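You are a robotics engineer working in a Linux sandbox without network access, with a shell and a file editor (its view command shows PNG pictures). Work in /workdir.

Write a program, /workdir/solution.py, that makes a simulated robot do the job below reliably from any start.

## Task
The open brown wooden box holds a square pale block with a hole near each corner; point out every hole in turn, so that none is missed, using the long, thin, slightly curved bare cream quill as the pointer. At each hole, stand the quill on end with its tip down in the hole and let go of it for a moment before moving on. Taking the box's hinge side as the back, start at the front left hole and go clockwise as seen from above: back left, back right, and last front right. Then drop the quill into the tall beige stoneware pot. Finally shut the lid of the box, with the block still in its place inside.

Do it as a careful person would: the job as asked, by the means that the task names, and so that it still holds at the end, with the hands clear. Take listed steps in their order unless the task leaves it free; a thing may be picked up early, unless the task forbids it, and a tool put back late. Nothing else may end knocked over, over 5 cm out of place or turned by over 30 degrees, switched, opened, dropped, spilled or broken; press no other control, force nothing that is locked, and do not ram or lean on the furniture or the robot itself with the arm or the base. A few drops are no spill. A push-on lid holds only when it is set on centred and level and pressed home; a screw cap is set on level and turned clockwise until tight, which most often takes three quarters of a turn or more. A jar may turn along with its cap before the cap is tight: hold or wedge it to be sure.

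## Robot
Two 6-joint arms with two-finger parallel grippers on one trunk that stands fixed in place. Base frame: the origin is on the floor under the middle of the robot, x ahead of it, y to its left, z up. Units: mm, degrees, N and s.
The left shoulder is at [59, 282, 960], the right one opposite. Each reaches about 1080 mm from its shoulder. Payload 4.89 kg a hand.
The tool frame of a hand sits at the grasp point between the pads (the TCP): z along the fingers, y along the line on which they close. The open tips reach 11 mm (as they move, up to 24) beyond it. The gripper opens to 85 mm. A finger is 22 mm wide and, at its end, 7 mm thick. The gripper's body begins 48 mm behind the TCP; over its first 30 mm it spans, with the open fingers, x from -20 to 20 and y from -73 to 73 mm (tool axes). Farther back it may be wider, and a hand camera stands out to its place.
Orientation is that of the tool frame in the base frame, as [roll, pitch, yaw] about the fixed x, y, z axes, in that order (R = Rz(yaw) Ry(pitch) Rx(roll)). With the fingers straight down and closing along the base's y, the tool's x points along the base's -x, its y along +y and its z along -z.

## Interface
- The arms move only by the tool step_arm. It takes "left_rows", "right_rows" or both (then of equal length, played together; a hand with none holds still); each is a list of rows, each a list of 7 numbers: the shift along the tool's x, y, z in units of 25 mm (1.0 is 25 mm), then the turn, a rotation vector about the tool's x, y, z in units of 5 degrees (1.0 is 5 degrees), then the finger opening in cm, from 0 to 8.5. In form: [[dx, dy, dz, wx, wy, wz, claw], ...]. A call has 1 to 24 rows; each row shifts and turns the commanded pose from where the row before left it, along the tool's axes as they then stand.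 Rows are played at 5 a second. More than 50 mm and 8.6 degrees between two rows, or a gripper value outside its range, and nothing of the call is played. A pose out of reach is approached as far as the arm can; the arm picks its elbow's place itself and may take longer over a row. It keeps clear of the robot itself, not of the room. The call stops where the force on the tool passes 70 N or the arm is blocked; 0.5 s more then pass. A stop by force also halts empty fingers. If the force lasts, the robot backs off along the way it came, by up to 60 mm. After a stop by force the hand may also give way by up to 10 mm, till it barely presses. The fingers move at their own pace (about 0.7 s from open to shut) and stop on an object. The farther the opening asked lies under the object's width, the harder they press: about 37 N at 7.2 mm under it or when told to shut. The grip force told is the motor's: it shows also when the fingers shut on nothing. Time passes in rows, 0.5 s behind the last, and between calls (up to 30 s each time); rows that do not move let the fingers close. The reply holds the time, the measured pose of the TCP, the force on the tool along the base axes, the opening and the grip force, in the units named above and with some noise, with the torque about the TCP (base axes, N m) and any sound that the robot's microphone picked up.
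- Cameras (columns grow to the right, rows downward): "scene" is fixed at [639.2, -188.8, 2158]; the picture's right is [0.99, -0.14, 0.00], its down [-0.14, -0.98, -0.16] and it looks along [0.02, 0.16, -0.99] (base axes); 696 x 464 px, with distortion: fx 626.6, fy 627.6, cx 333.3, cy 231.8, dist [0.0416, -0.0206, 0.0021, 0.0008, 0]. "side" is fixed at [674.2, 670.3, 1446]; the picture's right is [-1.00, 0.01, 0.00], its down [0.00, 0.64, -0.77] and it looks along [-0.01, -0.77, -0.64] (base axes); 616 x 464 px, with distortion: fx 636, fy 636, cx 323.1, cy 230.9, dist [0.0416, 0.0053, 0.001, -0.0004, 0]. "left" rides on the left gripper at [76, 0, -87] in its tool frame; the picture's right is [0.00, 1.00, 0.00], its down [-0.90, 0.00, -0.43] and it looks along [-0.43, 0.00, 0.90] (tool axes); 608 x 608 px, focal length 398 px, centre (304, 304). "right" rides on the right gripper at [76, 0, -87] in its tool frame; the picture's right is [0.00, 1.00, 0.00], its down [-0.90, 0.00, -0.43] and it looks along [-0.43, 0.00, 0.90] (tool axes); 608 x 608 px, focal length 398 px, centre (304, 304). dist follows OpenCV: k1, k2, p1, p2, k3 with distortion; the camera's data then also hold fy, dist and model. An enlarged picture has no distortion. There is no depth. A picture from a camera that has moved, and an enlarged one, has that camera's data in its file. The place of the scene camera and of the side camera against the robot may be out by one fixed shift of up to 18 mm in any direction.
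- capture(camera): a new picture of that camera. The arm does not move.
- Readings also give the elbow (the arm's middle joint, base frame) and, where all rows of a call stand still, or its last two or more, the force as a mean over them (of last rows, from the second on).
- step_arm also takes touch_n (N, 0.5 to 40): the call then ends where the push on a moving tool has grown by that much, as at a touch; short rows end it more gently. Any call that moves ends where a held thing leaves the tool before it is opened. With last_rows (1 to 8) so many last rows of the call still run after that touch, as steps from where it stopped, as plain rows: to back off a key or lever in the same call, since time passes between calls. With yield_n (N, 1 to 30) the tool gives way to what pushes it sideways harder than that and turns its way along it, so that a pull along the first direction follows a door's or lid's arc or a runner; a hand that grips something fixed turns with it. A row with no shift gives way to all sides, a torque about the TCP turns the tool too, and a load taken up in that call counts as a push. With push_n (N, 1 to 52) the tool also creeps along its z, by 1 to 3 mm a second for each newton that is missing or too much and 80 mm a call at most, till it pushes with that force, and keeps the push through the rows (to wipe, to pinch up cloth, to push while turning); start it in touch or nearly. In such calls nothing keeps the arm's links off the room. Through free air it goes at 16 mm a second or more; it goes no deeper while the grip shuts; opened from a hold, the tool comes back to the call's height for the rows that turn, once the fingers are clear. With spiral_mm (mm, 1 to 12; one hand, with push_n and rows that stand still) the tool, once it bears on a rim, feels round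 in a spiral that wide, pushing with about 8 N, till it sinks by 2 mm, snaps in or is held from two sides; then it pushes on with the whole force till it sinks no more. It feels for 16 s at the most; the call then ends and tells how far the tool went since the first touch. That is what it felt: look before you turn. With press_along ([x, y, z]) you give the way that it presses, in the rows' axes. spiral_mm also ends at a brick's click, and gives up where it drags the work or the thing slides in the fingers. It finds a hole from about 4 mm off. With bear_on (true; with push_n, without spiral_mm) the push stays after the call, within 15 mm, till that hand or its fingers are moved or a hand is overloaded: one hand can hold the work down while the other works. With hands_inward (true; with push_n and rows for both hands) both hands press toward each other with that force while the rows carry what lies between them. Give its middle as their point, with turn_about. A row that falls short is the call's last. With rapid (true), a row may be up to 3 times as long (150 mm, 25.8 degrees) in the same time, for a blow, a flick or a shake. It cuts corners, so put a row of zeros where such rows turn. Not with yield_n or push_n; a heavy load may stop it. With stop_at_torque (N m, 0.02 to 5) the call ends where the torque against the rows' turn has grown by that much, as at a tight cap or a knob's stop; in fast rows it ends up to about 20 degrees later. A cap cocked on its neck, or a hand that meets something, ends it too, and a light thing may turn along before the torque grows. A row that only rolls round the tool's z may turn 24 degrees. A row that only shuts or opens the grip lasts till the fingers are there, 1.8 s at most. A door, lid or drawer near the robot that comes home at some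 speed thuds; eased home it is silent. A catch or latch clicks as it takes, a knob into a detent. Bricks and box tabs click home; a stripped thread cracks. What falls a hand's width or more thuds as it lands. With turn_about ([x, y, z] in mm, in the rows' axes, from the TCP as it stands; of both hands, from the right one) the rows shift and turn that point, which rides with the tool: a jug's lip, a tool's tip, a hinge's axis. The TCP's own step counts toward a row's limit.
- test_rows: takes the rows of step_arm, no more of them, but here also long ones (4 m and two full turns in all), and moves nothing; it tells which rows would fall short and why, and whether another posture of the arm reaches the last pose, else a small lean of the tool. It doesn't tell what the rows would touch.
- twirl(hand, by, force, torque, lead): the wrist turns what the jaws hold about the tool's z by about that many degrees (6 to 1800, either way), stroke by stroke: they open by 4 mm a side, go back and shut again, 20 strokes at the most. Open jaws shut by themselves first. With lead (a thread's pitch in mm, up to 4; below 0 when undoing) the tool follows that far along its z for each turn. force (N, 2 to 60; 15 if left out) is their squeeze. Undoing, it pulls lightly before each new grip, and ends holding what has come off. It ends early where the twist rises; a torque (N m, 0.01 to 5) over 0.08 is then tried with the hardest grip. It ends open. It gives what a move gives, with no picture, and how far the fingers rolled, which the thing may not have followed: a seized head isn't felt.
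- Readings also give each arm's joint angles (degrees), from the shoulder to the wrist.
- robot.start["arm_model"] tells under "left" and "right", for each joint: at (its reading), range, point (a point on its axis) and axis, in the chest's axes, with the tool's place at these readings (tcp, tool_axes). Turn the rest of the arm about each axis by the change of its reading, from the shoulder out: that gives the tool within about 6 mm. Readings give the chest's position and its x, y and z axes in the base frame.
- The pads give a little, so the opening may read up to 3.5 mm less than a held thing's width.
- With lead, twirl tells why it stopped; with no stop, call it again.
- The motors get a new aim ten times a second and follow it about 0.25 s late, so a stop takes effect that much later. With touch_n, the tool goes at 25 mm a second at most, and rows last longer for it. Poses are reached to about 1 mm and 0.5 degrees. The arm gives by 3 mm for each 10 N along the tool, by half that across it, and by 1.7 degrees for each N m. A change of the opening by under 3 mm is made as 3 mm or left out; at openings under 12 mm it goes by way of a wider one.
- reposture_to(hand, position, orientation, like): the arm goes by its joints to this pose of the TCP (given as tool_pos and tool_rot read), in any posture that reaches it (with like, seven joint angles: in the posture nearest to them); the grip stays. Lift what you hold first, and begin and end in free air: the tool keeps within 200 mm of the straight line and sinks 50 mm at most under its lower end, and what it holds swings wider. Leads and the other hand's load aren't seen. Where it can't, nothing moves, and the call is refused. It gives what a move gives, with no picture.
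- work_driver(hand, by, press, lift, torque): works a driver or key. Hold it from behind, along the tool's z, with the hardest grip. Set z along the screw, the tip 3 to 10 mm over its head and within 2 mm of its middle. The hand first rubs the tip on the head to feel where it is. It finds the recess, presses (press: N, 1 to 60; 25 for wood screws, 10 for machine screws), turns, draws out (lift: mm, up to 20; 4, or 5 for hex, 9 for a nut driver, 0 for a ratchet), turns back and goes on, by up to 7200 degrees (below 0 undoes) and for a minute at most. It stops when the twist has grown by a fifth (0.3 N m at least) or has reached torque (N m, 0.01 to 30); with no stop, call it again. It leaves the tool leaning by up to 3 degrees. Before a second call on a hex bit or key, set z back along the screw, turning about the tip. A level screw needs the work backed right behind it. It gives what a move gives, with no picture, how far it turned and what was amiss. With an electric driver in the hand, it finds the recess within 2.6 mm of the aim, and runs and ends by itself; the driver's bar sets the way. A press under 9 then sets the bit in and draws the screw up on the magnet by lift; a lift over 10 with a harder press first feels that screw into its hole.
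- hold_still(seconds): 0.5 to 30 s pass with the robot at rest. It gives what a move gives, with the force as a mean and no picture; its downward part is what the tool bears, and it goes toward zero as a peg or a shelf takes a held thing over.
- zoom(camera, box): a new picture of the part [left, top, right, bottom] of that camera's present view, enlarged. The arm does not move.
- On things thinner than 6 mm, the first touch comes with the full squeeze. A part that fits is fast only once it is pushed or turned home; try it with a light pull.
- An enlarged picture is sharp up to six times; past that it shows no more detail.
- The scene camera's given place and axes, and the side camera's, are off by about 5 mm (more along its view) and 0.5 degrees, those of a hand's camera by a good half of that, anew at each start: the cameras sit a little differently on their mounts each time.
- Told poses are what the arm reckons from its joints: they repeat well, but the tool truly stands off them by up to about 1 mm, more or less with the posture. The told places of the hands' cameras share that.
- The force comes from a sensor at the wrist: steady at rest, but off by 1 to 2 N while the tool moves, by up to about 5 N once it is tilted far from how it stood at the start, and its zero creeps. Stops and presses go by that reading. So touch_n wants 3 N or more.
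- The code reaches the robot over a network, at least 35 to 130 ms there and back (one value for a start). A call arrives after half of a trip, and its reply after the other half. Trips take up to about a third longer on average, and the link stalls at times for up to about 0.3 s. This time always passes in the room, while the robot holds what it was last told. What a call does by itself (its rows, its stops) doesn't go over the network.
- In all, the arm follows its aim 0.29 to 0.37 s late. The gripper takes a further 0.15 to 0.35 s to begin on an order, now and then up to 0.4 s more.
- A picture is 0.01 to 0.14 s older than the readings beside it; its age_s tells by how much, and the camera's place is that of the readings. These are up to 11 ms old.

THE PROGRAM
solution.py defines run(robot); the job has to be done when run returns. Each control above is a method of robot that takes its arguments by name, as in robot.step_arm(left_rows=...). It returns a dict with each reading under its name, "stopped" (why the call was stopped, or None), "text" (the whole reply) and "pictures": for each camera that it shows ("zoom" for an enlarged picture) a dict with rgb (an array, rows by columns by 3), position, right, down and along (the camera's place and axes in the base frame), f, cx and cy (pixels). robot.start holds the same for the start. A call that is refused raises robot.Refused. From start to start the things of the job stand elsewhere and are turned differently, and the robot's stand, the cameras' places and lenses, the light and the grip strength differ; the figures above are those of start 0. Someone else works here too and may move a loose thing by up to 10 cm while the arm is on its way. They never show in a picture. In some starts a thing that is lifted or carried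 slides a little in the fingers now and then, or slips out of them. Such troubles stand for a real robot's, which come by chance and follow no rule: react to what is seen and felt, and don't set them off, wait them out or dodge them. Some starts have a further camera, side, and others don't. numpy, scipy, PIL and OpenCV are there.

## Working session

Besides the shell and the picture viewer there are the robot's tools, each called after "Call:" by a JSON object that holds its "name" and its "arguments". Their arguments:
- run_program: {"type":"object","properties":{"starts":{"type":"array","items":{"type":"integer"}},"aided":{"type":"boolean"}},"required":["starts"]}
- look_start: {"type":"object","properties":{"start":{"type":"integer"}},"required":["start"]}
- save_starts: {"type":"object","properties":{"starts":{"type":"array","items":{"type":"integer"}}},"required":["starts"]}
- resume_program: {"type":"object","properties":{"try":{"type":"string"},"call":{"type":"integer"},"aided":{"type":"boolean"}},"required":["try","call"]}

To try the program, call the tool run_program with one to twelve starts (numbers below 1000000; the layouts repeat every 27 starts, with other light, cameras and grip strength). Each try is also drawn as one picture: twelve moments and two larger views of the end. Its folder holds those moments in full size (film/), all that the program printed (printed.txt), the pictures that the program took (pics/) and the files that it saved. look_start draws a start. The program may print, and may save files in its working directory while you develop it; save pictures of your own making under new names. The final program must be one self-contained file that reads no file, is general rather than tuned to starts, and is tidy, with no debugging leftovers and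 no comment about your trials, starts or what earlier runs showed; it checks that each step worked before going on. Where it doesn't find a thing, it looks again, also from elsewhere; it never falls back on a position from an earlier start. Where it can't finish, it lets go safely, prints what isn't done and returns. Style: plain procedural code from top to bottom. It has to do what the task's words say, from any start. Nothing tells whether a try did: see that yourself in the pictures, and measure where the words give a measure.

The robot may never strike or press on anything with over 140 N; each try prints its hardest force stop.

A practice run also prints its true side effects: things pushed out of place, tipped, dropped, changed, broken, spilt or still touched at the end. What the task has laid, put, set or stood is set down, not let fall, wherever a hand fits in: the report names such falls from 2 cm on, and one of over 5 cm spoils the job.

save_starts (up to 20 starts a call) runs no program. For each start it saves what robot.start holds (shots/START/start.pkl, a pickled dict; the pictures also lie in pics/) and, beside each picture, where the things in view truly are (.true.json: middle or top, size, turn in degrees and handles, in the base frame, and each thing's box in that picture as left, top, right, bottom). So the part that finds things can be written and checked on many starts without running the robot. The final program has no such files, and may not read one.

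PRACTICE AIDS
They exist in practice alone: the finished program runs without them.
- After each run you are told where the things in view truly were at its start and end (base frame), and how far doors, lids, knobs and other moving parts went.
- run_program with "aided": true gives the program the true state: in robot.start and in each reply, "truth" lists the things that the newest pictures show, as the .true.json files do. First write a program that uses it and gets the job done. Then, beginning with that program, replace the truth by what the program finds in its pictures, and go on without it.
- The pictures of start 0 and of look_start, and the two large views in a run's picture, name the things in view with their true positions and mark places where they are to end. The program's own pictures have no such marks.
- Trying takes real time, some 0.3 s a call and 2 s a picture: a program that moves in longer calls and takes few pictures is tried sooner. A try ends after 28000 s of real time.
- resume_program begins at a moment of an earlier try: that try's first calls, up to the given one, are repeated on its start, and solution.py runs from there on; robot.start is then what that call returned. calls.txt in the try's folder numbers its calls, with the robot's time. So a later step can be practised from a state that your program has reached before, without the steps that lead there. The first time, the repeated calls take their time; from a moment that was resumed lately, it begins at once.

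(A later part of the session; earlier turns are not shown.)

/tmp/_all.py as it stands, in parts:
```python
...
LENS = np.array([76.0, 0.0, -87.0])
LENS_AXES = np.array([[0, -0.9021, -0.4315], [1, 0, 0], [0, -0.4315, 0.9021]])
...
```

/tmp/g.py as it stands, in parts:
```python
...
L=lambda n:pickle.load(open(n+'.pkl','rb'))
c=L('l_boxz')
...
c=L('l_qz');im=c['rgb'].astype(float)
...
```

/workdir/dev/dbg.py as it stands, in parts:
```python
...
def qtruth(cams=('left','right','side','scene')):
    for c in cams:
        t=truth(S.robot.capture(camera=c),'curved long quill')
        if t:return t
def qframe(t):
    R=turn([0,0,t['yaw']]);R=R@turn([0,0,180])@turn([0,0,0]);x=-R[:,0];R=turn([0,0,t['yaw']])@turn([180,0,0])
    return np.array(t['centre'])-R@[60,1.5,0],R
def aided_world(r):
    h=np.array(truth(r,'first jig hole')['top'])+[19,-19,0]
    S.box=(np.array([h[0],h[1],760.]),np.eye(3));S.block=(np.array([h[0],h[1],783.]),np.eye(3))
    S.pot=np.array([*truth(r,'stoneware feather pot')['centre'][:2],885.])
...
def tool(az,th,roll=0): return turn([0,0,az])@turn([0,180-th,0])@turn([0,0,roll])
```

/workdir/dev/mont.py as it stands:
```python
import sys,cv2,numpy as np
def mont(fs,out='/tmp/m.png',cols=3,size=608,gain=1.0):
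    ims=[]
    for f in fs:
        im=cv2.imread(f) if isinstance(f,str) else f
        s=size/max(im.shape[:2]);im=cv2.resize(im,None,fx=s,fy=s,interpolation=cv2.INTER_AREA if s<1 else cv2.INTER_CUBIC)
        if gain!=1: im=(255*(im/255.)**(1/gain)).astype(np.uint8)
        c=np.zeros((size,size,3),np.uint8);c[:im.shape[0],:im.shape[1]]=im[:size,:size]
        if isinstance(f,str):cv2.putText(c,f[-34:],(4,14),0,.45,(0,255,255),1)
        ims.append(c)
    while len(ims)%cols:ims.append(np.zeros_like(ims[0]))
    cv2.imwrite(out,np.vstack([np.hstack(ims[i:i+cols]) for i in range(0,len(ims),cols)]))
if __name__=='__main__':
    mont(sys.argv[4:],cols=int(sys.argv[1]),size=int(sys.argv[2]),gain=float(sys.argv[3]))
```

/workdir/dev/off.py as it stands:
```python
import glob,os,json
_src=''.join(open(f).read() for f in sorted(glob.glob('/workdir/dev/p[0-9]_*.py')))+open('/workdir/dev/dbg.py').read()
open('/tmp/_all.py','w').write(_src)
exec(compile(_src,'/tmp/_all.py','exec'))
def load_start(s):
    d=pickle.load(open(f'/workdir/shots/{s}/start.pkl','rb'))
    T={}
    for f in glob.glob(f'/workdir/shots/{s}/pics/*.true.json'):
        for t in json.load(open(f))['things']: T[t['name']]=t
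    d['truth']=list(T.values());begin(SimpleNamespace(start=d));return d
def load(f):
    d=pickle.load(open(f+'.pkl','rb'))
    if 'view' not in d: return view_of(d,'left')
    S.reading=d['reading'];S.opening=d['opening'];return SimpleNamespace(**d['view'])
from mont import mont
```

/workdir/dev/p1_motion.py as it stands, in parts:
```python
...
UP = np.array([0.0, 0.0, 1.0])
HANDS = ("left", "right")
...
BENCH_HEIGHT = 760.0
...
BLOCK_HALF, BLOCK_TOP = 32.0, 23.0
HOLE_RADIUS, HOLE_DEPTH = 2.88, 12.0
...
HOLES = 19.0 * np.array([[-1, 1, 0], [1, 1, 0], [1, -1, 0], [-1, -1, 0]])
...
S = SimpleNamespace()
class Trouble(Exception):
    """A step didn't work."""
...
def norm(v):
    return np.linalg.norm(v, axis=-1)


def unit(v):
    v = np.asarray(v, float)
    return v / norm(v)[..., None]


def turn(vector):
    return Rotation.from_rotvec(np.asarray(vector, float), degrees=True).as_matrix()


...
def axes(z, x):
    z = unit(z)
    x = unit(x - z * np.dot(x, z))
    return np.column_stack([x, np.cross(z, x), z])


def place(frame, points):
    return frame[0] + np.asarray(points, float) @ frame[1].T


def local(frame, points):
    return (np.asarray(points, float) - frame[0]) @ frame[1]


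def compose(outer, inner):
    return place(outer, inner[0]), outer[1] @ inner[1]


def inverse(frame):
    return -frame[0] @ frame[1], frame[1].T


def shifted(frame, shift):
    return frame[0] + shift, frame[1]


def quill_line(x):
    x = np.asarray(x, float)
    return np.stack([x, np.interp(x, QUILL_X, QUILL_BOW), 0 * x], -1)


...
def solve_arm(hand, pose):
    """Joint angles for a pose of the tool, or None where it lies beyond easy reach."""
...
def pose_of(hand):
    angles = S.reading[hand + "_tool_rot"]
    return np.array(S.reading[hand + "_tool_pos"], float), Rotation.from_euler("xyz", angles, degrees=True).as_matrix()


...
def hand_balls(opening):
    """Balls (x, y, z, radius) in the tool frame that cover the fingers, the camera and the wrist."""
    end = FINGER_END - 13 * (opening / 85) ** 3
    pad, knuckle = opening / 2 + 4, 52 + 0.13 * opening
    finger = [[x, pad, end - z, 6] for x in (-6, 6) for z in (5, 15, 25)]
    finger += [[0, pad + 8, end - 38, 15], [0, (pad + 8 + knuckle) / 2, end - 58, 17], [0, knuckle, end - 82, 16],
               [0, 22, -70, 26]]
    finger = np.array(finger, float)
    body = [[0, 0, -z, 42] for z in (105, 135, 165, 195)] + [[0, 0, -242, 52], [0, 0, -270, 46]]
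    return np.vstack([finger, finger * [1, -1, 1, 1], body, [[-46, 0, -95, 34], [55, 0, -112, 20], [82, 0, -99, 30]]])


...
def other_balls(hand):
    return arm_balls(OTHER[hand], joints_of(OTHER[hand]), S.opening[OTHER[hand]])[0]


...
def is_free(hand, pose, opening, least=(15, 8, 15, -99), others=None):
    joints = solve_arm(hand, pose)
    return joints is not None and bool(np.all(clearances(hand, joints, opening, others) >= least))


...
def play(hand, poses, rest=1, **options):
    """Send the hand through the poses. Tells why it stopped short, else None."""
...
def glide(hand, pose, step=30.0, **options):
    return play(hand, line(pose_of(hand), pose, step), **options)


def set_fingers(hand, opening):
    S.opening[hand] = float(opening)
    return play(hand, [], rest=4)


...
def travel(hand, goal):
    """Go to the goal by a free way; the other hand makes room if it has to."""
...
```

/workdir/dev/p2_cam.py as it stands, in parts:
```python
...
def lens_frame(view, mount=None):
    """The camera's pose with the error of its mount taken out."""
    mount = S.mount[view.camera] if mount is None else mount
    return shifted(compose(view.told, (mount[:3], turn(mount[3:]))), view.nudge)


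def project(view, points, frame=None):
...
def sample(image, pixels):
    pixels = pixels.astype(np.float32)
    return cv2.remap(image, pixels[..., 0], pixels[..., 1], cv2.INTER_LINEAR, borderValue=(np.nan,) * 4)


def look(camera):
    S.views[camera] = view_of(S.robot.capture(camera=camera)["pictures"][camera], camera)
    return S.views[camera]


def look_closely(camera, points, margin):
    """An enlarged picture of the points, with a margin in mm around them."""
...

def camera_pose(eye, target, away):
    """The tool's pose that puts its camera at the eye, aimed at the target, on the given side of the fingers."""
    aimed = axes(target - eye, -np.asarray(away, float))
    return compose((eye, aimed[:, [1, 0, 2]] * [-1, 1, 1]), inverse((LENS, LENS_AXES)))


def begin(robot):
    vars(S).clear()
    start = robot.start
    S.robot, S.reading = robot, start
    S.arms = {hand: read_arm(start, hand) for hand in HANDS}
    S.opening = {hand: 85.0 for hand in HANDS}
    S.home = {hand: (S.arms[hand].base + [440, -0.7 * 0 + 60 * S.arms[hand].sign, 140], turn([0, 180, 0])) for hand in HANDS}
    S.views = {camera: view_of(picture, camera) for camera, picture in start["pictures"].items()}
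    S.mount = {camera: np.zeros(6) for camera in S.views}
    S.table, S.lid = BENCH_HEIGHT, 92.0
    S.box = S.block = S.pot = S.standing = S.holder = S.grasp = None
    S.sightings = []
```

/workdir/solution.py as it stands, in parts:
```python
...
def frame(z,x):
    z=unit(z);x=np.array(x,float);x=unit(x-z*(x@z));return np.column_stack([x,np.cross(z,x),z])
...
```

View /workdir/start0/pics/000_scene.png

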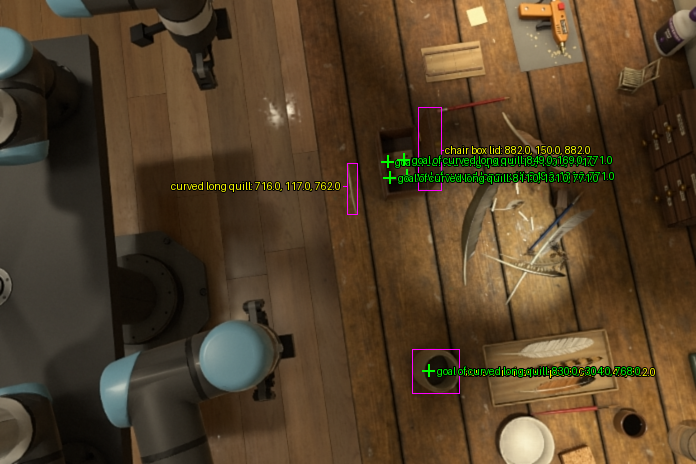

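```bash
cd /workdir; python3 dev/mont.py 3 500 1.4 runs/008_start0/pk.png runs/008_start0/pkz.png runs/008_start0/h0.png runs/008_start0/h1.png runs/008_start0/h1r.png runs/008_start0/h1rz.png; tail -30 runs/008_start0/solution.py; cat shots/0/pics/*scene.true.json | head -c 2500
```

```text
def quiet(f,*a,**k):
    import io,contextlib
    with contextlib.redirect_stdout(io.StringIO()):return f(*a,**k)
def qtruth(cam='left'):
    for c in(cam,'side','scene'):
        t=truth(S['robot'].capture(camera=c),'curved long quill')
        if t:return t
def apick(al,end,s=38,cl=1):
    t=truth(S['robot'].start,'curved long quill')
    for i in range(2):
        q=np.array(t['centre']);thin=np.array([np.cos(np.radians(t['yaw'])),np.sin(np.radians(t['yaw'])),0]);tip=thin*end
        a=np.radians(al);R=frame(tip*np.sin(a)-UP*np.cos(a),tip)
        g=q-tip*s-1.5*np.cross(UP,thin);g[2]=760
        p=g-R[:,2]*24+UP*11*np.sin(a)
        if i==0:
            quiet(jmove,'left',p+[0,0,130],R,claw=14);cap('left','pk');zoom('left',q,130,'pkz');quiet(move,'left',p+[0,0,50]);t=qtruth()
    quiet(move,'left',p+[0,0,25],R,claw=14);quiet(move,'left',p+[0,0,6],R)
    quiet(move,'left',p+[0,0,-4],R,mm=1,touch_n=3);p1,R1=pose('left')
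    S['r']=S['robot'].step_arm(left_rows=[[*(R1.T@UP*-1.3/25),0,0,0,1.4]])
    grip('left',cl);p3=pose('left')[0];move('left',p3+[0,0,15],mm=5);move('left',p3+[0,0,170])
def run(robot):
    S['robot']=robot;S['r']=robot.start;arm_setup(robot.start)
    b=np.array(truth(robot.start,'first jig hole')['top'])+[19,-19,12]
    apick(20,-1)
    h=b+[-19,19,0];R=tool(-15,70);p=h+[0,0,55+98]-R[:,2]*22
    jmove('left',p,R,still=2)
    p,R=cam_pose(b+[-60,-230,280],b+[0,0,60],[0,-1,0]);jmove('right',p,R,still=2)
    cap('left','h0');cap('right','h0r');zoom('right',h+[0,0,70],100,'h0rz');print(qtruth())
    cap('side','h0s')
    p,R=pose('left');move('left',p+[0,0,-45],mm=10);cap('left','h1');cap('right','h1r');zoom('right',h+[0,0,40],80,'h1rz');zoom('right',h,30,'h1rzz');print(qtruth())
{"time_s": 0.0, "things": [{"name": "curved long quill", "centre": [716.0, 117.0, 762.0], "size": [120.0, 8.0, 4.0], "yaw": -86.0, "tilt": 0, "foot_top_z": [760.0, 764.0], "box": [347, 163, 357, 214]}, {"name": "first jig hole", "top": [811.0, 169.0, 771.0], "size": [6.0, 6.0], "yaw": -90.0}, {"name": "third jig hole", "top": [849.0, 169.0, 771.0], "size": [6.0, 6.0], "yaw": -90.0}, {"name": "fourth jig hole", "top": [849.0, 131.0, 771.0], "size": [6.0, 6.0], "yaw": -90.0}, {"name": "second jig hole", "top": [811.0, 131.0, 771.0], "size": [6.0, 6.0], "yaw": -90.0}, {"name": "stoneware feather pot", "centre": [830.0, -304.0, 822.0], "size": [84.0, 84.0, 125.0], "yaw": -6.0, "tilt": 0, "foot_top_z": [760.0, 885.0], "box": [412, 349, 459, 393]}, {"name": "chair box lid", "centre": [882.0, 150.0, 882.0], "handles": [[897.0, 150.0, 913.0]], "moves": "turns", "axis": [0.0, 1.0, 0.0], "pivot": [877.0, 150.0, 831.0], "now": 92.1, "shut_open": [0.0, 105.0], "box": [418, 107, 441, 190]}]}
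```

View /tmp/m.png

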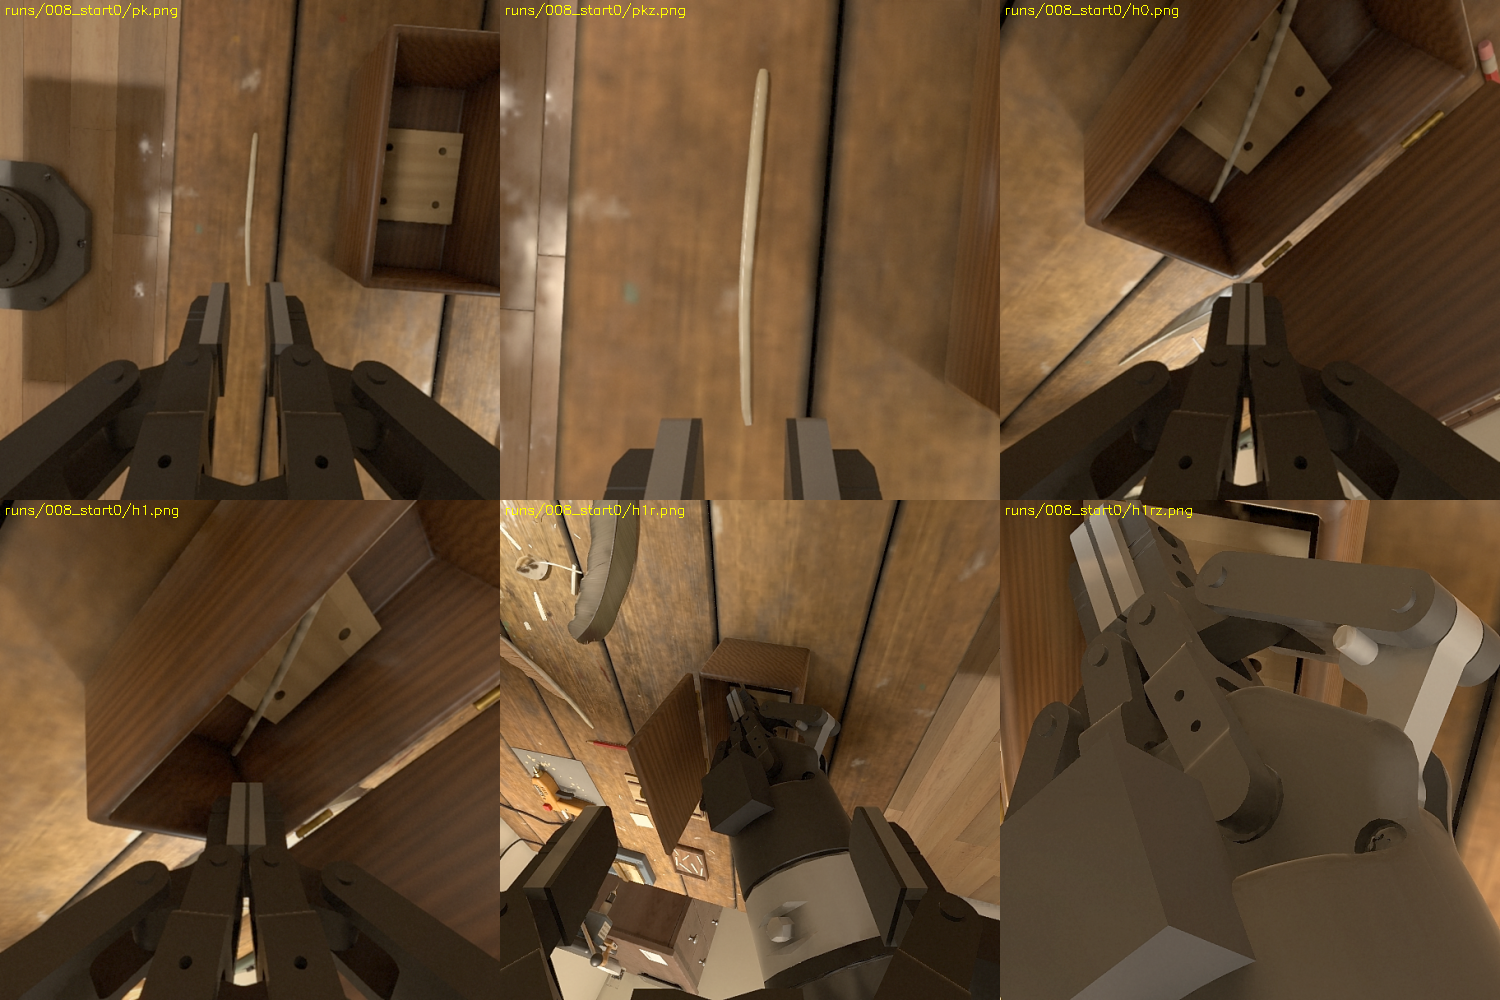

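```bash
cd /workdir; sed -i 's/\[440, -0.7 \* 0 + 60 \* S.arms\[hand\].sign, 140\]/[440, 60 * S.arms[hand].sign, 140]/' dev/p2_cam.py
sed -i 's/\[82, 0, -99, 30\]/[84, 0, -99, 32]/' dev/p1_motion.py
python3 - <<'E'
import re
p='/workdir/dev/p2_cam.py';s=open(p).read()
s=s.replace('''def look(camera):''','''def smoothed(view, point, grain):
    """The picture with details finer than the grain (mm at that point) blurred away."""
    sigma = grain * view.focal[0] / norm(point - view.told[0])
    return cv2.GaussianBlur(view.rgb.astype(np.float32), (0, 0), max(sigma, 0.3))


def top_view(view, frame, half, step):
    """The picture redrawn on the frame's plane, with rows along its x, and the place of each pixel."""
    x, y = (np.arange(-h, h + step / 2, step) for h in half)
    grid = place(frame, np.stack(np.meshgrid(x, y, [0.0], indexing="ij"), -1)[:, :, 0])
    return sample(smoothed(view, frame[0], 0.45 * step), project(view, grid)), grid


def moved(image, shift):
    """At each pixel, the value found the given rows and columns farther on."""
    matrix = np.float32([[1, 0, shift[1]], [0, 1, shift[0]]])
    return cv2.warpAffine(image, matrix, image.shape[1::-1], flags=cv2.WARP_INVERSE_MAP | cv2.INTER_LINEAR,
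                          borderMode=cv2.BORDER_REPLICATE)


def compass(count):
    angles = np.arange(count) * 2 * np.pi / count
    return np.column_stack([np.cos(angles), np.sin(angles)])


def peaks(score, count, apart, least):
    score, found = np.nan_to_num(score, nan=-9.0), []
    while len(found) < count and score.max() > least:
        i, j = np.unravel_index(score.argmax(), score.shape)
        found.append((i, j))
        score[max(i - apart, 0):i + apart + 1, max(j - apart, 0):j + apart + 1] = -9
    return found


def look(camera):''')
open(p,'w').write(s)
E
cat > dev/p3_block.py <<'E'


# ---------------------------------------------------------------- the block and its holes

def round_spots(view, frame, half):
    """Centres of dark round spots as large as a hole on the frame's plane."""
    step = 0.25
    image, grid = top_view(view, frame, (half, half), step)
    grey = cv2.GaussianBlur(np.nan_to_num(image.mean(2)) + 8, (0, 0), 1.0)
    level = np.log(grey)
    rises = [moved(level, u * (HOLE_RADIUS + 0.8) / step) - moved(level, u * (HOLE_RADIUS - 0.8) / step) for u in compass(16)]
    score = np.tanh(np.sort(rises, 0)[2:10] / 0.4).mean(0)
    spots, rays, radii = [], compass(48), HOLE_RADIUS + np.arange(-1.3, 1.3, 0.05)
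    for i, j in peaks(cv2.GaussianBlur(score, (0, 0), 1.0), 8, 16, 0.15):
        spokes = np.array([i, j])[:, None, None] + rays.T[:, :, None] * radii / step
        edge = radii[np.gradient(ndimage.map_coordinates(grey, spokes, mode="nearest"), axis=1).argmax(1)]
        fit = optimize.least_squares(lambda c: rays @ c[:2] + c[2] - edge, [0, 0, HOLE_RADIUS], loss="cauchy", f_scale=0.1)
        if np.median(np.abs(fit.fun)) < 0.13 and abs(fit.x[2] - HOLE_RADIUS) < 0.3:
            spots.append(grid[i, j] + frame[1][:, :2] @ fit.x[:2])
    return np.reshape(spots, (-1, 3))


def sight_holes(view, doubt):
    """The holes seen in the view, as {number: place}, taking the block to be within the doubt (mm)."""
    spots, holes = round_spots(view, S.block, 26 + doubt), place(S.block, HOLES)
    best = {}
    for spot, hole in itertools.product(spots, holes):
        if norm(spot - hole) < doubt:
            gaps = norm(spots[:, None] - (holes + spot - hole))
            found = {k: spots[gaps[:, k].argmin()] for k in range(4) if gaps[:, k].min() < 1 + 0.1 * doubt}
            best = max(best, found, key=len)
    return best


def adjust():
    """Fit the block's place and the errors of the hand cameras' mounts to all sightings of holes."""
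    def unpack(x):
        return (S.block[0] + x[:3], S.block[1] @ turn(x[3] * UP)), dict(zip(HANDS, x[4:].reshape(2, 6)))

    def misfit(x):
        block, mounts = unpack(x)
        parts = [x[4:] / np.tile([2.5, 2.5, 2.5, 0.3, 0.3, 0.3], 2)]
        for view, numbers, pixels in S.sightings:
            scale = norm(block[0] - view.told[0]) / view.focal[0]
            seen = project(view, place(block, HOLES[numbers]), lens_frame(view, mounts[view.camera]))
            parts.append(((seen - pixels) * scale / 0.4).ravel())
        return np.concatenate(parts + [[(block[0][2] - BENCH_HEIGHT - BLOCK_TOP) / 4]])

    fit = optimize.least_squares(misfit, np.r_[np.zeros(4), S.mount["left"], S.mount["right"]], loss="soft_l1", f_scale=2)
    S.block, mounts = unpack(fit.x)
    S.mount.update(mounts)


def register(view, doubt=5.0):
    """Shift the view's camera so that the holes in it lie where they are known to be."""
    found = sight_holes(view, doubt)
    if found:
        view.nudge = view.nudge + np.mean([place(S.block, HOLES[k]) - spot for k, spot in found.items()], 0)
    return len(found)


def calibrate(hand):
    """Look at the holes from several sides; this fixes the block's place and the camera's mount."""
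    side, used = -S.arms[hand].sign, 0
    heading = np.degrees(np.arctan2(*(S.block[0] - S.arms[hand].base)[1::-1]))
    for offset, roll in (((-50, 0, 330), 0), ((-60, -200, 290), 70), ((-40, 110, 330), -40), ((-150, -90, 400), 0),
                         ((-30, -120, 310), 150), ((-70, -230, 300), 10), ((-20, -80, 320), -100)):
        eye = S.block[0] + np.array(offset) * [1, -side, 1]
        pose = camera_pose(eye, S.block[0] + 25 * UP, turn((heading - side * roll) * UP) @ [-1, 0, 0])
        if not is_free(hand, pose, S.opening[hand], (60, 30, 0, 0)):
            continue
        travel(hand, pose)
        view = look_closely(hand, place(S.block, HOLES), 22)
        found = sight_holes(view, 14 if used == 0 else 9)
        DBG('cal', hand, offset, roll, view, found)
        if len(found) >= 2:
            S.sightings.append((view, list(found), project(view, np.array(list(found.values())))))
            adjust()
            used += 1
    if used < 2:
        raise Trouble("the %s camera doesn't see the holes" % hand)
E
cat >> dev/dbg.py <<'E'
_n=[0]
def DBG(tag,*a):
    vs=[x for x in a if isinstance(x,SimpleNamespace) and hasattr(x,'rgb')]
    names=[]
    for v in vs:
        _n[0]+=1;names.append('%03d_%s'%(_n[0],tag))
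        if hasattr(S.robot,'capture'):keep(names[-1],v)
    print(tag,*names,*[(list(x) if isinstance(x,dict) else x) for x in a if not(isinstance(x,SimpleNamespace) and hasattr(x,'rgb'))])
def keep(name,v):
    st={k:x for k,x in vars(S).items() if k not in('robot','reading','views','sightings','arms')}
    cv2.imwrite(name+'.png',v.rgb[:,:,::-1]);pickle.dump(dict(view=vars(v),reading={k:x for k,x in S.reading.items() if k not in('pictures','arm_model','text')},state=st),open(name+'.pkl','wb'));return v
E
python3 - <<'E'
p='/workdir/dev/off.py';s=open(p).read()
s=s.replace("S.reading=d['reading'];S.opening=d['opening'];","S.reading=d['reading'];vars(S).update(d.get('state',{}));")
open(p,'w').write(s)
E
cat > dev/mk.sh <<'E'
#!/bin/bash
cd /workdir; cat dev/p[0-9]_*.py dev/dbg.py "$@" > solution.py; python3 -c "import ast;ast.parse(open('solution.py').read())"
E
chmod +x dev/mk.sh
cat > /tmp/t.py <<'E'
import sys;sys.path.insert(0,'/workdir/dev')
exec(open('/workdir/dev/off.py').read())
for s in (0,3,12,14,8,6):
    d=load_start(s);aided_world(d)
    for hand in HANDS:
        side=-S.arms[hand].sign
        heading = np.degrees(np.arctan2(*(S.block[0] - S.arms[hand].base)[1::-1]))
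        o=[]
        for offset, roll in (((-50, 0, 330), 0), ((-60, -200, 290), 70), ((-40, 110, 330), -40), ((-150, -90, 400), 0),
                         ((-30, -120, 310), 150), ((-70, -230, 300), 10), ((-20, -80, 320), -100)):
            eye = S.block[0] + np.array(offset) * [1, -side, 1]
            pose = camera_pose(eye, S.block[0] + 25 * UP, turn((heading - side * roll) * UP) @ [-1, 0, 0])
            o.append(is_free(hand, pose, 85, (60, 30, 0, 0)))
        print(s,hand,side,S.block[0],o)
E
python3 /tmp/t.py
```

```text
0 left 1.0 [830. 150. 783.] [False, True, False, True, True, True, True]
0 right -1.0 [830. 150. 783.] [False, True, False, False, True, True, True]
3 left 1.0 [780. 150. 783.] [True, True, False, True, True, True, True]
3 right -1.0 [780. 150. 783.] [False, True, False, True, True, True, True]
12 left 1.0 [880. 250. 783.] [False, True, False, True, True, False, True]
12 right -1.0 [880. 250. 783.] [False, True, False, False, True, False, False]
14 left 1.0 [780. 150. 783.] [True, True, False, True, True, True, True]
14 right -1.0 [780. 150. 783.] [False, True, False, True, True, True, True]
8 left 1.0 [830. 250. 783.] [True, True, False, True, True, True, True]
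8 right -1.0 [830. 250. 783.] [False, True, False, False, True, False, False]
6 left 1.0 [880. 200. 783.] [False, True, False, True, True, True, True]
6 right -1.0 [880. 200. 783.] [False, True, False, False, True, False, False]
```

```bash
cd /workdir; python3 - <<'E'
p='/workdir/dev/p2_cam.py';s=open(p).read()
a=s.index('def camera_pose');b=s.index('def begin')
s=s[:a]+'''def viewing_pose(hand, eye, target, roll=0.0, others=None):
    """A free pose with the camera at the eye and the target in its picture, rolled about as asked; else None.

    With no roll the camera is on the robot's side of the fingers; 90 puts it on the arm's outer side.
    """
    arm = S.arms[hand]
    inward = unit((arm.base - eye) * [1, 1, 0])
    for more, lean in sorted(itertools.product(range(-165, 181, 15), (0, 12, 24)), key=lambda c: abs(c[0]) + 2 * c[1]):
        aimed = axes(target - eye, -turn(arm.sign * (roll + more) * UP) @ inward)[:, [1, 0, 2]] * [-1, 1, 1]
        aimed = turn(lean * np.cross(UP, inward)) @ aimed
        pose = compose((eye, aimed), inverse((LENS, LENS_AXES)))
        seen = local((eye, aimed), target)
        if seen[1] < 0.06 * seen[2] and is_free(hand, pose, S.opening[hand], (60, 30, 25, 30), others):
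            return pose
    return None


'''+s[b:]
open(p,'w').write(s)
p='/workdir/dev/p3_block.py';s=open(p).read()
a=s.index('def calibrate')
s=s[:a]+'''def calibrate(hand):
    """Look at the holes from several sides; this fixes the block's place and the camera's mount."""
    used = 0
    for ahead, aside, height, roll in ((-70, 60, 340, 0), (-130, 0, 400, -70), (-60, 220, 300, -60),
                                       (-60, 200, 260, 70), (-40, 100, 300, 150)):
        eye = S.block[0] + [ahead, -S.arms[hand].sign * aside, height]
        pose = viewing_pose(hand, eye, S.block[0] + 25 * UP, roll)
        if pose is None:
            continue
        travel(hand, pose)
        view = look_closely(hand, place(S.block, HOLES), 22)
        found = sight_holes(view, 14 if used == 0 else 9)
        DBG('cal', hand, ahead, aside, view, found)
        if len(found) >= 2:
            S.sightings.append((view, list(found), project(view, np.array(list(found.values())))))
            adjust()
            used += 1
    if used < 2:
        raise Trouble("the %s camera doesn't see the holes" % hand)
'''
open(p,'w').write(s)
E
cat > /tmp/t.py <<'E'
import sys,time;sys.path.insert(0,'/workdir/dev')
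exec(open('/workdir/dev/off.py').read())
for s in (0,3,12,8,6):
    d=load_start(s);aided_world(d)
    for hand in HANDS:
        o=[];t0=time.time()
        for ahead, aside, height, roll in ((-70, 60, 340, 0), (-130, 0, 400, -70), (-60, 220, 300, -60),
                                       (-60, 200, 260, 70), (-40, 100, 300, 150)):
            eye = S.block[0] + [ahead, -S.arms[hand].sign * aside, height]
            pose = viewing_pose(hand, eye, S.block[0] + 25 * UP, roll)
            o.append(None if pose is None else (int(np.degrees(np.arctan2(pose[1][1,0],pose[1][0,0]))),int(solve_arm(hand,pose)[5])))
        print(s,hand,S.block[0],o,round(time.time()-t0,2))
E
python3 /tmp/t.py
```

```text
0 left [830. 150. 783.] [(162, -11), (-136, 48), (-156, 7), (103, -77), (27, -151)] 0.0
0 right [830. 150. 783.] [(-74, -74), (139, 68), (171, 20), (-78, -76), (-10, -149)] 0.0
3 left [780. 150. 783.] [(160, -11), (-137, 47), (-156, 5), (103, -78), (26, -152)] 0.0
3 right [780. 150. 783.] [(-141, -8), (155, 53), (172, 19), (-76, -76), (-8, -150)] 0.0
12 left [880. 250. 783.] [(169, -12), (-128, 48), (-149, 7), (113, -77), (34, -151)] 0.0
12 right [880. 250. 783.] [(108, 105), (102, 114), (153, 56), (-74, -75), (-6, -149)] 0.01
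8 left [830. 250. 783.] [(169, -12), (-129, 46), (-149, 5), (113, -78), (33, -152)] 0.0
8 right [830. 250. 783.] [(124, 87), (117, 99), (174, 26), (-72, -75), (-5, -149)] 0.01
6 left [880. 200. 783.] [(166, -12), (-131, 49), (-153, 7), (108, -77), (31, -151)] 0.0
6 right [880. 200. 783.] [(120, 87), (113, 99), (162, 36), (-77, -75), (-9, -149)] 0.01
```

```bash
cd /workdir; cat > /tmp/e.py <<'E'
def run(robot):
    begin(robot);aided_world(robot.start);B=S.block
    for h in('right','left'):
        calibrate(h);print(h,S.block[0],S.mount[h]);travel(h,S.home[h])
    print(S.block[0]-B[0],S.block[1][1,0],S.mount)
    h='left';a=np.radians(20)
    set_fingers(h,14)
    for i in range(2):
        Q=qframe(qtruth());tip=-Q[1][:,0]
        R=axes(tip*np.sin(a)-UP*np.cos(a),tip);g=place(Q,quill_line(100));g[2]=760
        p=g-R@[-11,0,24]
        travel(h,(p+UP*(110 if i==0 else 40),R));DBG('pre',look(h),look_closely(h,place(Q,quill_line([0,120])),15))
    glide(h,(p+UP*6,R));print(glide(h,(p-UP*4,R),step=1,touch_n=3,rest=0));say(h,'touch')
    play(h,[shifted(pose_of(h),-1.2*UP)],rest=0);set_fingers(h,1);say(h,'closed')
    S.holder=h;S.grasp=compose(inverse(pose_of(h)),Q)
    glide(h,shifted(pose_of(h),15*UP),step=5);glide(h,shifted(pose_of(h),70*UP));say(h,'lifted')
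    DBG('lift',look(h),look_closely(h,place(compose(pose_of(h),S.grasp),quill_line([0,100])),15))
    hole=place(S.block,HOLES[0]);R=tool(-15,70)
    def at(z):return (hole+z*UP-R@S.grasp[0],R)
    travel(h,at(70));say(h,'hover')
    travel('right',viewing_pose('right',S.block[0]+[-60,-230,280],S.block[0]+60*UP,70,other_balls('right')))
    for z in (70,30,8):
        glide(h,at(z),step=10,rest=2)
        P=place(compose(pose_of(h),S.grasp),quill_line([0,100]))
        DBG('z%d'%z,look(h),look_closely(h,P,15),look('right'),look_closely('right',np.vstack([P,place(S.block,HOLES)]),12));print(qtruth())
E
dev/mk.sh /tmp/e.py
```

```text
(no output)
```

Call:
{"name": "run_program", "arguments": {"starts": [0], "aided": true}}

```text
start 0: the program ran to its end; ended at 91 s after 62 calls; force stops 0; side effects: quill upright curved is still touched; picture: runs/009_start0/film.png
truly, at the start (base frame, mm): curved long quill middle [716.0, 117.0, 762.0], turned -86.0 degrees; first jig hole top [811.0, 169.0, 771.0], turned -90.0 degrees; third jig hole top [849.0, 169.0, 771.0], turned -90.0 degrees; fourth jig hole top [849.0, 131.0, 771.0], turned -90.0 degrees; second jig hole top [811.0, 131.0, 771.0], turned -90.0 degrees; stoneware feather pot middle [830.0, -304.0, 822.0], turned -6.0 degrees; chair box lid middle [882.0, 150.0, 882.0], turned to 92.1 degrees (shut 0.0, open 105.0)
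truly, at the end (base frame, mm): curved long quill middle [811.0, 170.0, 852.0], turned -98.0 degrees; first jig hole top [811.0, 169.0, 771.0], turned -90.0 degrees; third jig hole top [849.0, 169.0, 771.0], turned -90.0 degrees; fourth jig hole top [849.0, 131.0, 771.0], turned -90.0 degrees; second jig hole top [811.0, 131.0, 771.0], turned -90.0 degrees; stoneware feather pot middle [830.0, -304.0, 822.0], turned -6.0 degrees; chair box lid middle [882.0, 150.0, 882.0], turned to 92.1 degrees (shut 0.0, open 105.0); wooden chair box middle [830.0, 150.0, 795.0], turned -90.0 degrees; four-hole leg jig middle [830.0, 150.0, 774.0], turned -90.0 degrees; pencil middle [1025.0, 275.0, 764.0], turned 3.0 degrees; dark grey feather middle [982.0, -10.0, 763.0], turned 65.0 degrees; thick quill rail middle [1031.0, 35.0, 762.0], turned -112.0 degrees; plywood gluing jig middle [995.0, 385.0, 765.0], turned -90.0 degrees; pointed clear quill tube middle [1090.0, 68.0, 762.0], turned -92.0 degrees; small spotted feather middle [1060.0, 24.0, 763.0], turned 6.0 degrees; clear quill offcut middle [1121.0, 94.0, 762.0], turned -87.0 degrees
truly, parts that move: chair box lid turns from 0 (shut) to 105 (open) degrees: 92.1 at the start, 92.1 to 92.1 on the way, 92.1 at the end
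cal 001_cal right -70 60 [0, 1, 2, 3]
cal 002_cal right -130 0 []
cal 003_cal right -60 220 []
cal 004_cal right -60 200 [0, 1, 2, 3]
cal 005_cal right -40 100 [0, 1, 2, 3]
right [830.89 149.66 784.4 ] [ 4.66 -0.77  2.4   0.07  0.4  -0.03]
cal 006_cal left -70 60 [0, 1, 2, 3]
cal 007_cal left -130 0 [0, 1, 2, 3]
cal 008_cal left -60 220 [0, 1, 2, 3]
cal 009_cal left -60 200 [0, 1, 2, 3]
cal 010_cal left -40 100 [0, 1, 2, 3]
left [831.14 149.55 783.73] [ 0.22 -0.2   0.12 -0.17  0.05 -0.15]
[ 1.14 -0.45  0.73] 0.0010304482718700605 {'scene': array([0., 0., 0., 0., 0., 0.]), 'right': array([ 5.43, -0.9 ,  2.27,  0.1 ,  0.28, -0.2 ]), 'left': array([ 0.22, -0.2 ,  0.12, -0.17,  0.05, -0.15]), 'side': array([0., 0., 0., 0., 0., 0.])}
pre 011_pre 012_pre
pre 013_pre 014_pre
stopped in row 9 (left hand): the force on the tool changed by as much as was asked; the commanded pose now lies on the row's line, as far along as the tool got
touch | left [718.3  79.1 786.8] F [-0.4, 0.3, 1.2] w 13.9 0.1 t 68.0
closed | left [718.4  78.8 786.7] F [-1.0, -0.1, 2.8] w 2.7 31.1 t 71.3
lifted | left [718.4  78.9 870.5] F [-0.3, -0.2, -0.1] w 2.7 31.3 t 74.5
lift 015_lift 016_lift
hover | left [787.6 172.4 952. ] F [-2.7, 2.2, 0.9] w 2.7 31.6 t 79.7
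z70 017_z70 018_z70 019_z70 020_z70
{'name': 'curved long quill', 'centre': [812.0, 170.0, 914.0], 'size': [120.0, 8.0, 4.0], 'yaw': -99.0, 'tilt': 90, 'foot_top_z': [854.0, 974.0]}
z30 021_z30 022_z30 023_z30 024_z30
{'name': 'curved long quill', 'centre': [813.0, 169.0, 874.0], 'size': [120.0, 8.0, 4.0], 'yaw': -98.0, 'tilt': 90, 'foot_top_z': [814.0, 934.0]}
z8 025_z8 026_z8 027_z8 028_z8
{'name': 'curved long quill', 'centre': [811.0, 169.0, 852.0], 'size': [120.0, 8.0, 4.0], 'yaw': -98.0, 'tilt': 90, 'foot_top_z': [792.0, 912.0]}
```

```bash
cd /workdir/runs/009_start0; python3 ../../dev/mont.py 4 420 1.3 002_cal.png 003_cal.png 012_pre.png 016_lift.png 017_z70.png 018_z70.png 019_z70.png 020_z70.png 022_z30.png 024_z30.png 026_z8.png 028_z8.png
```

```text
(no output)
```

View /tmp/m.png

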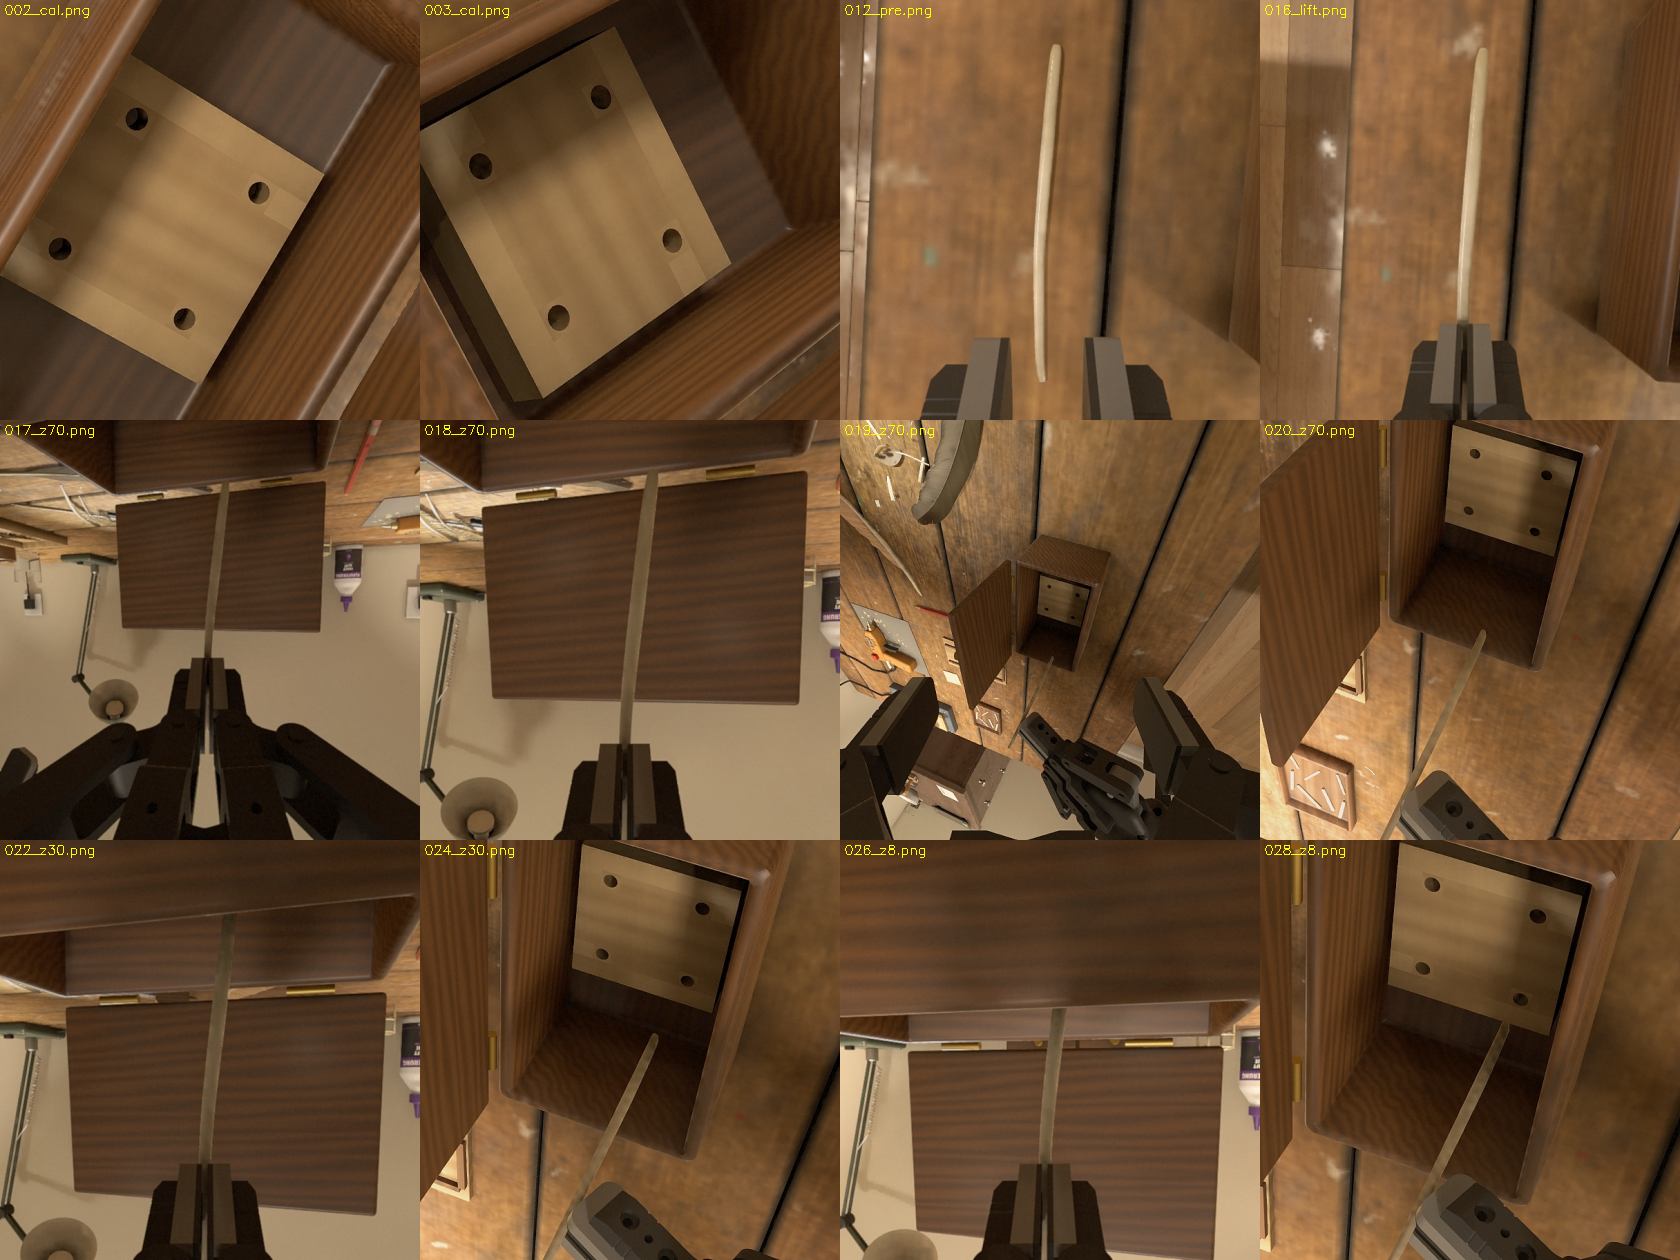

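```bash
cd /workdir; cat > /tmp/t.py <<'E'
import sys,time;sys.path.insert(0,'/workdir/dev')
exec(open('/workdir/dev/off.py').read())
load_start(0)
for n in('001_cal','002_cal','003_cal'):
    v=load('runs/009_start0/'+n);print(S.block[0],S.mount['right']);print(round_spots(v,S.block,40)-[830,150,783])
ims=[]
for n in ('012_pre','018_z70','020_z70','028_z8'):
    v=load('runs/009_start0/'+n);L=np.log(cv2.GaussianBlur(v.rgb.astype(np.float32),(0,0),1.2)+6)
    for f in (L[...,1]-L[...,0],L[...,2]-L[...,0],L[...,2]-L[...,1],L[...,1]-.75*L[...,0]):
        lo,hi=np.percentile(f,[1,99.5]);ims.append(cv2.cvtColor(np.clip((f-lo)/(hi-lo)*255,0,255).astype(np.uint8),8));print(np.array([lo,hi]),end='')
    print()
mont(ims,cols=4,size=380)
E
python3 /tmp/t.py
```

```text
[830. 150. 783.] [0. 0. 0. 0. 0. 0.]
[[-11.68  23.27   0.  ]
 [-11.8  -15.5    0.  ]
 [ 26.99 -15.55   0.  ]
 [ 27.14  23.23   0.  ]]
[836.19 152.63 786.93] [ 0.37 -0.12  1.36  0.02  0.05  0.  ]
[[-23.87 -23.77   3.93]
 [-23.77  14.     3.93]
 [ 13.93 -23.9    3.93]
 [ 14.02  13.87   3.93]]
[836.19 152.63 786.93] [ 0.37 -0.12  1.36  0.02  0.05  0.  ]
[[-21.02 -28.62   3.93]
 [-20.93   8.5    3.93]
 [ 16.25 -28.72   3.93]
 [ 16.31   8.38   3.93]]
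[-0.49 -0.15][-1.18 -0.37][-0.69 -0.2 ][0.51 1.18]
[-0.65 -0.1 ][-1.42 -0.3 ][-0.8  -0.15][0.26 1.18]
[-0.66 -0.13][-1.42 -0.35][-0.83 -0.15][0.12 1.24]
[-0.68 -0.15][-1.45 -0.37][-0.88 -0.17][0.11 1.03]
```

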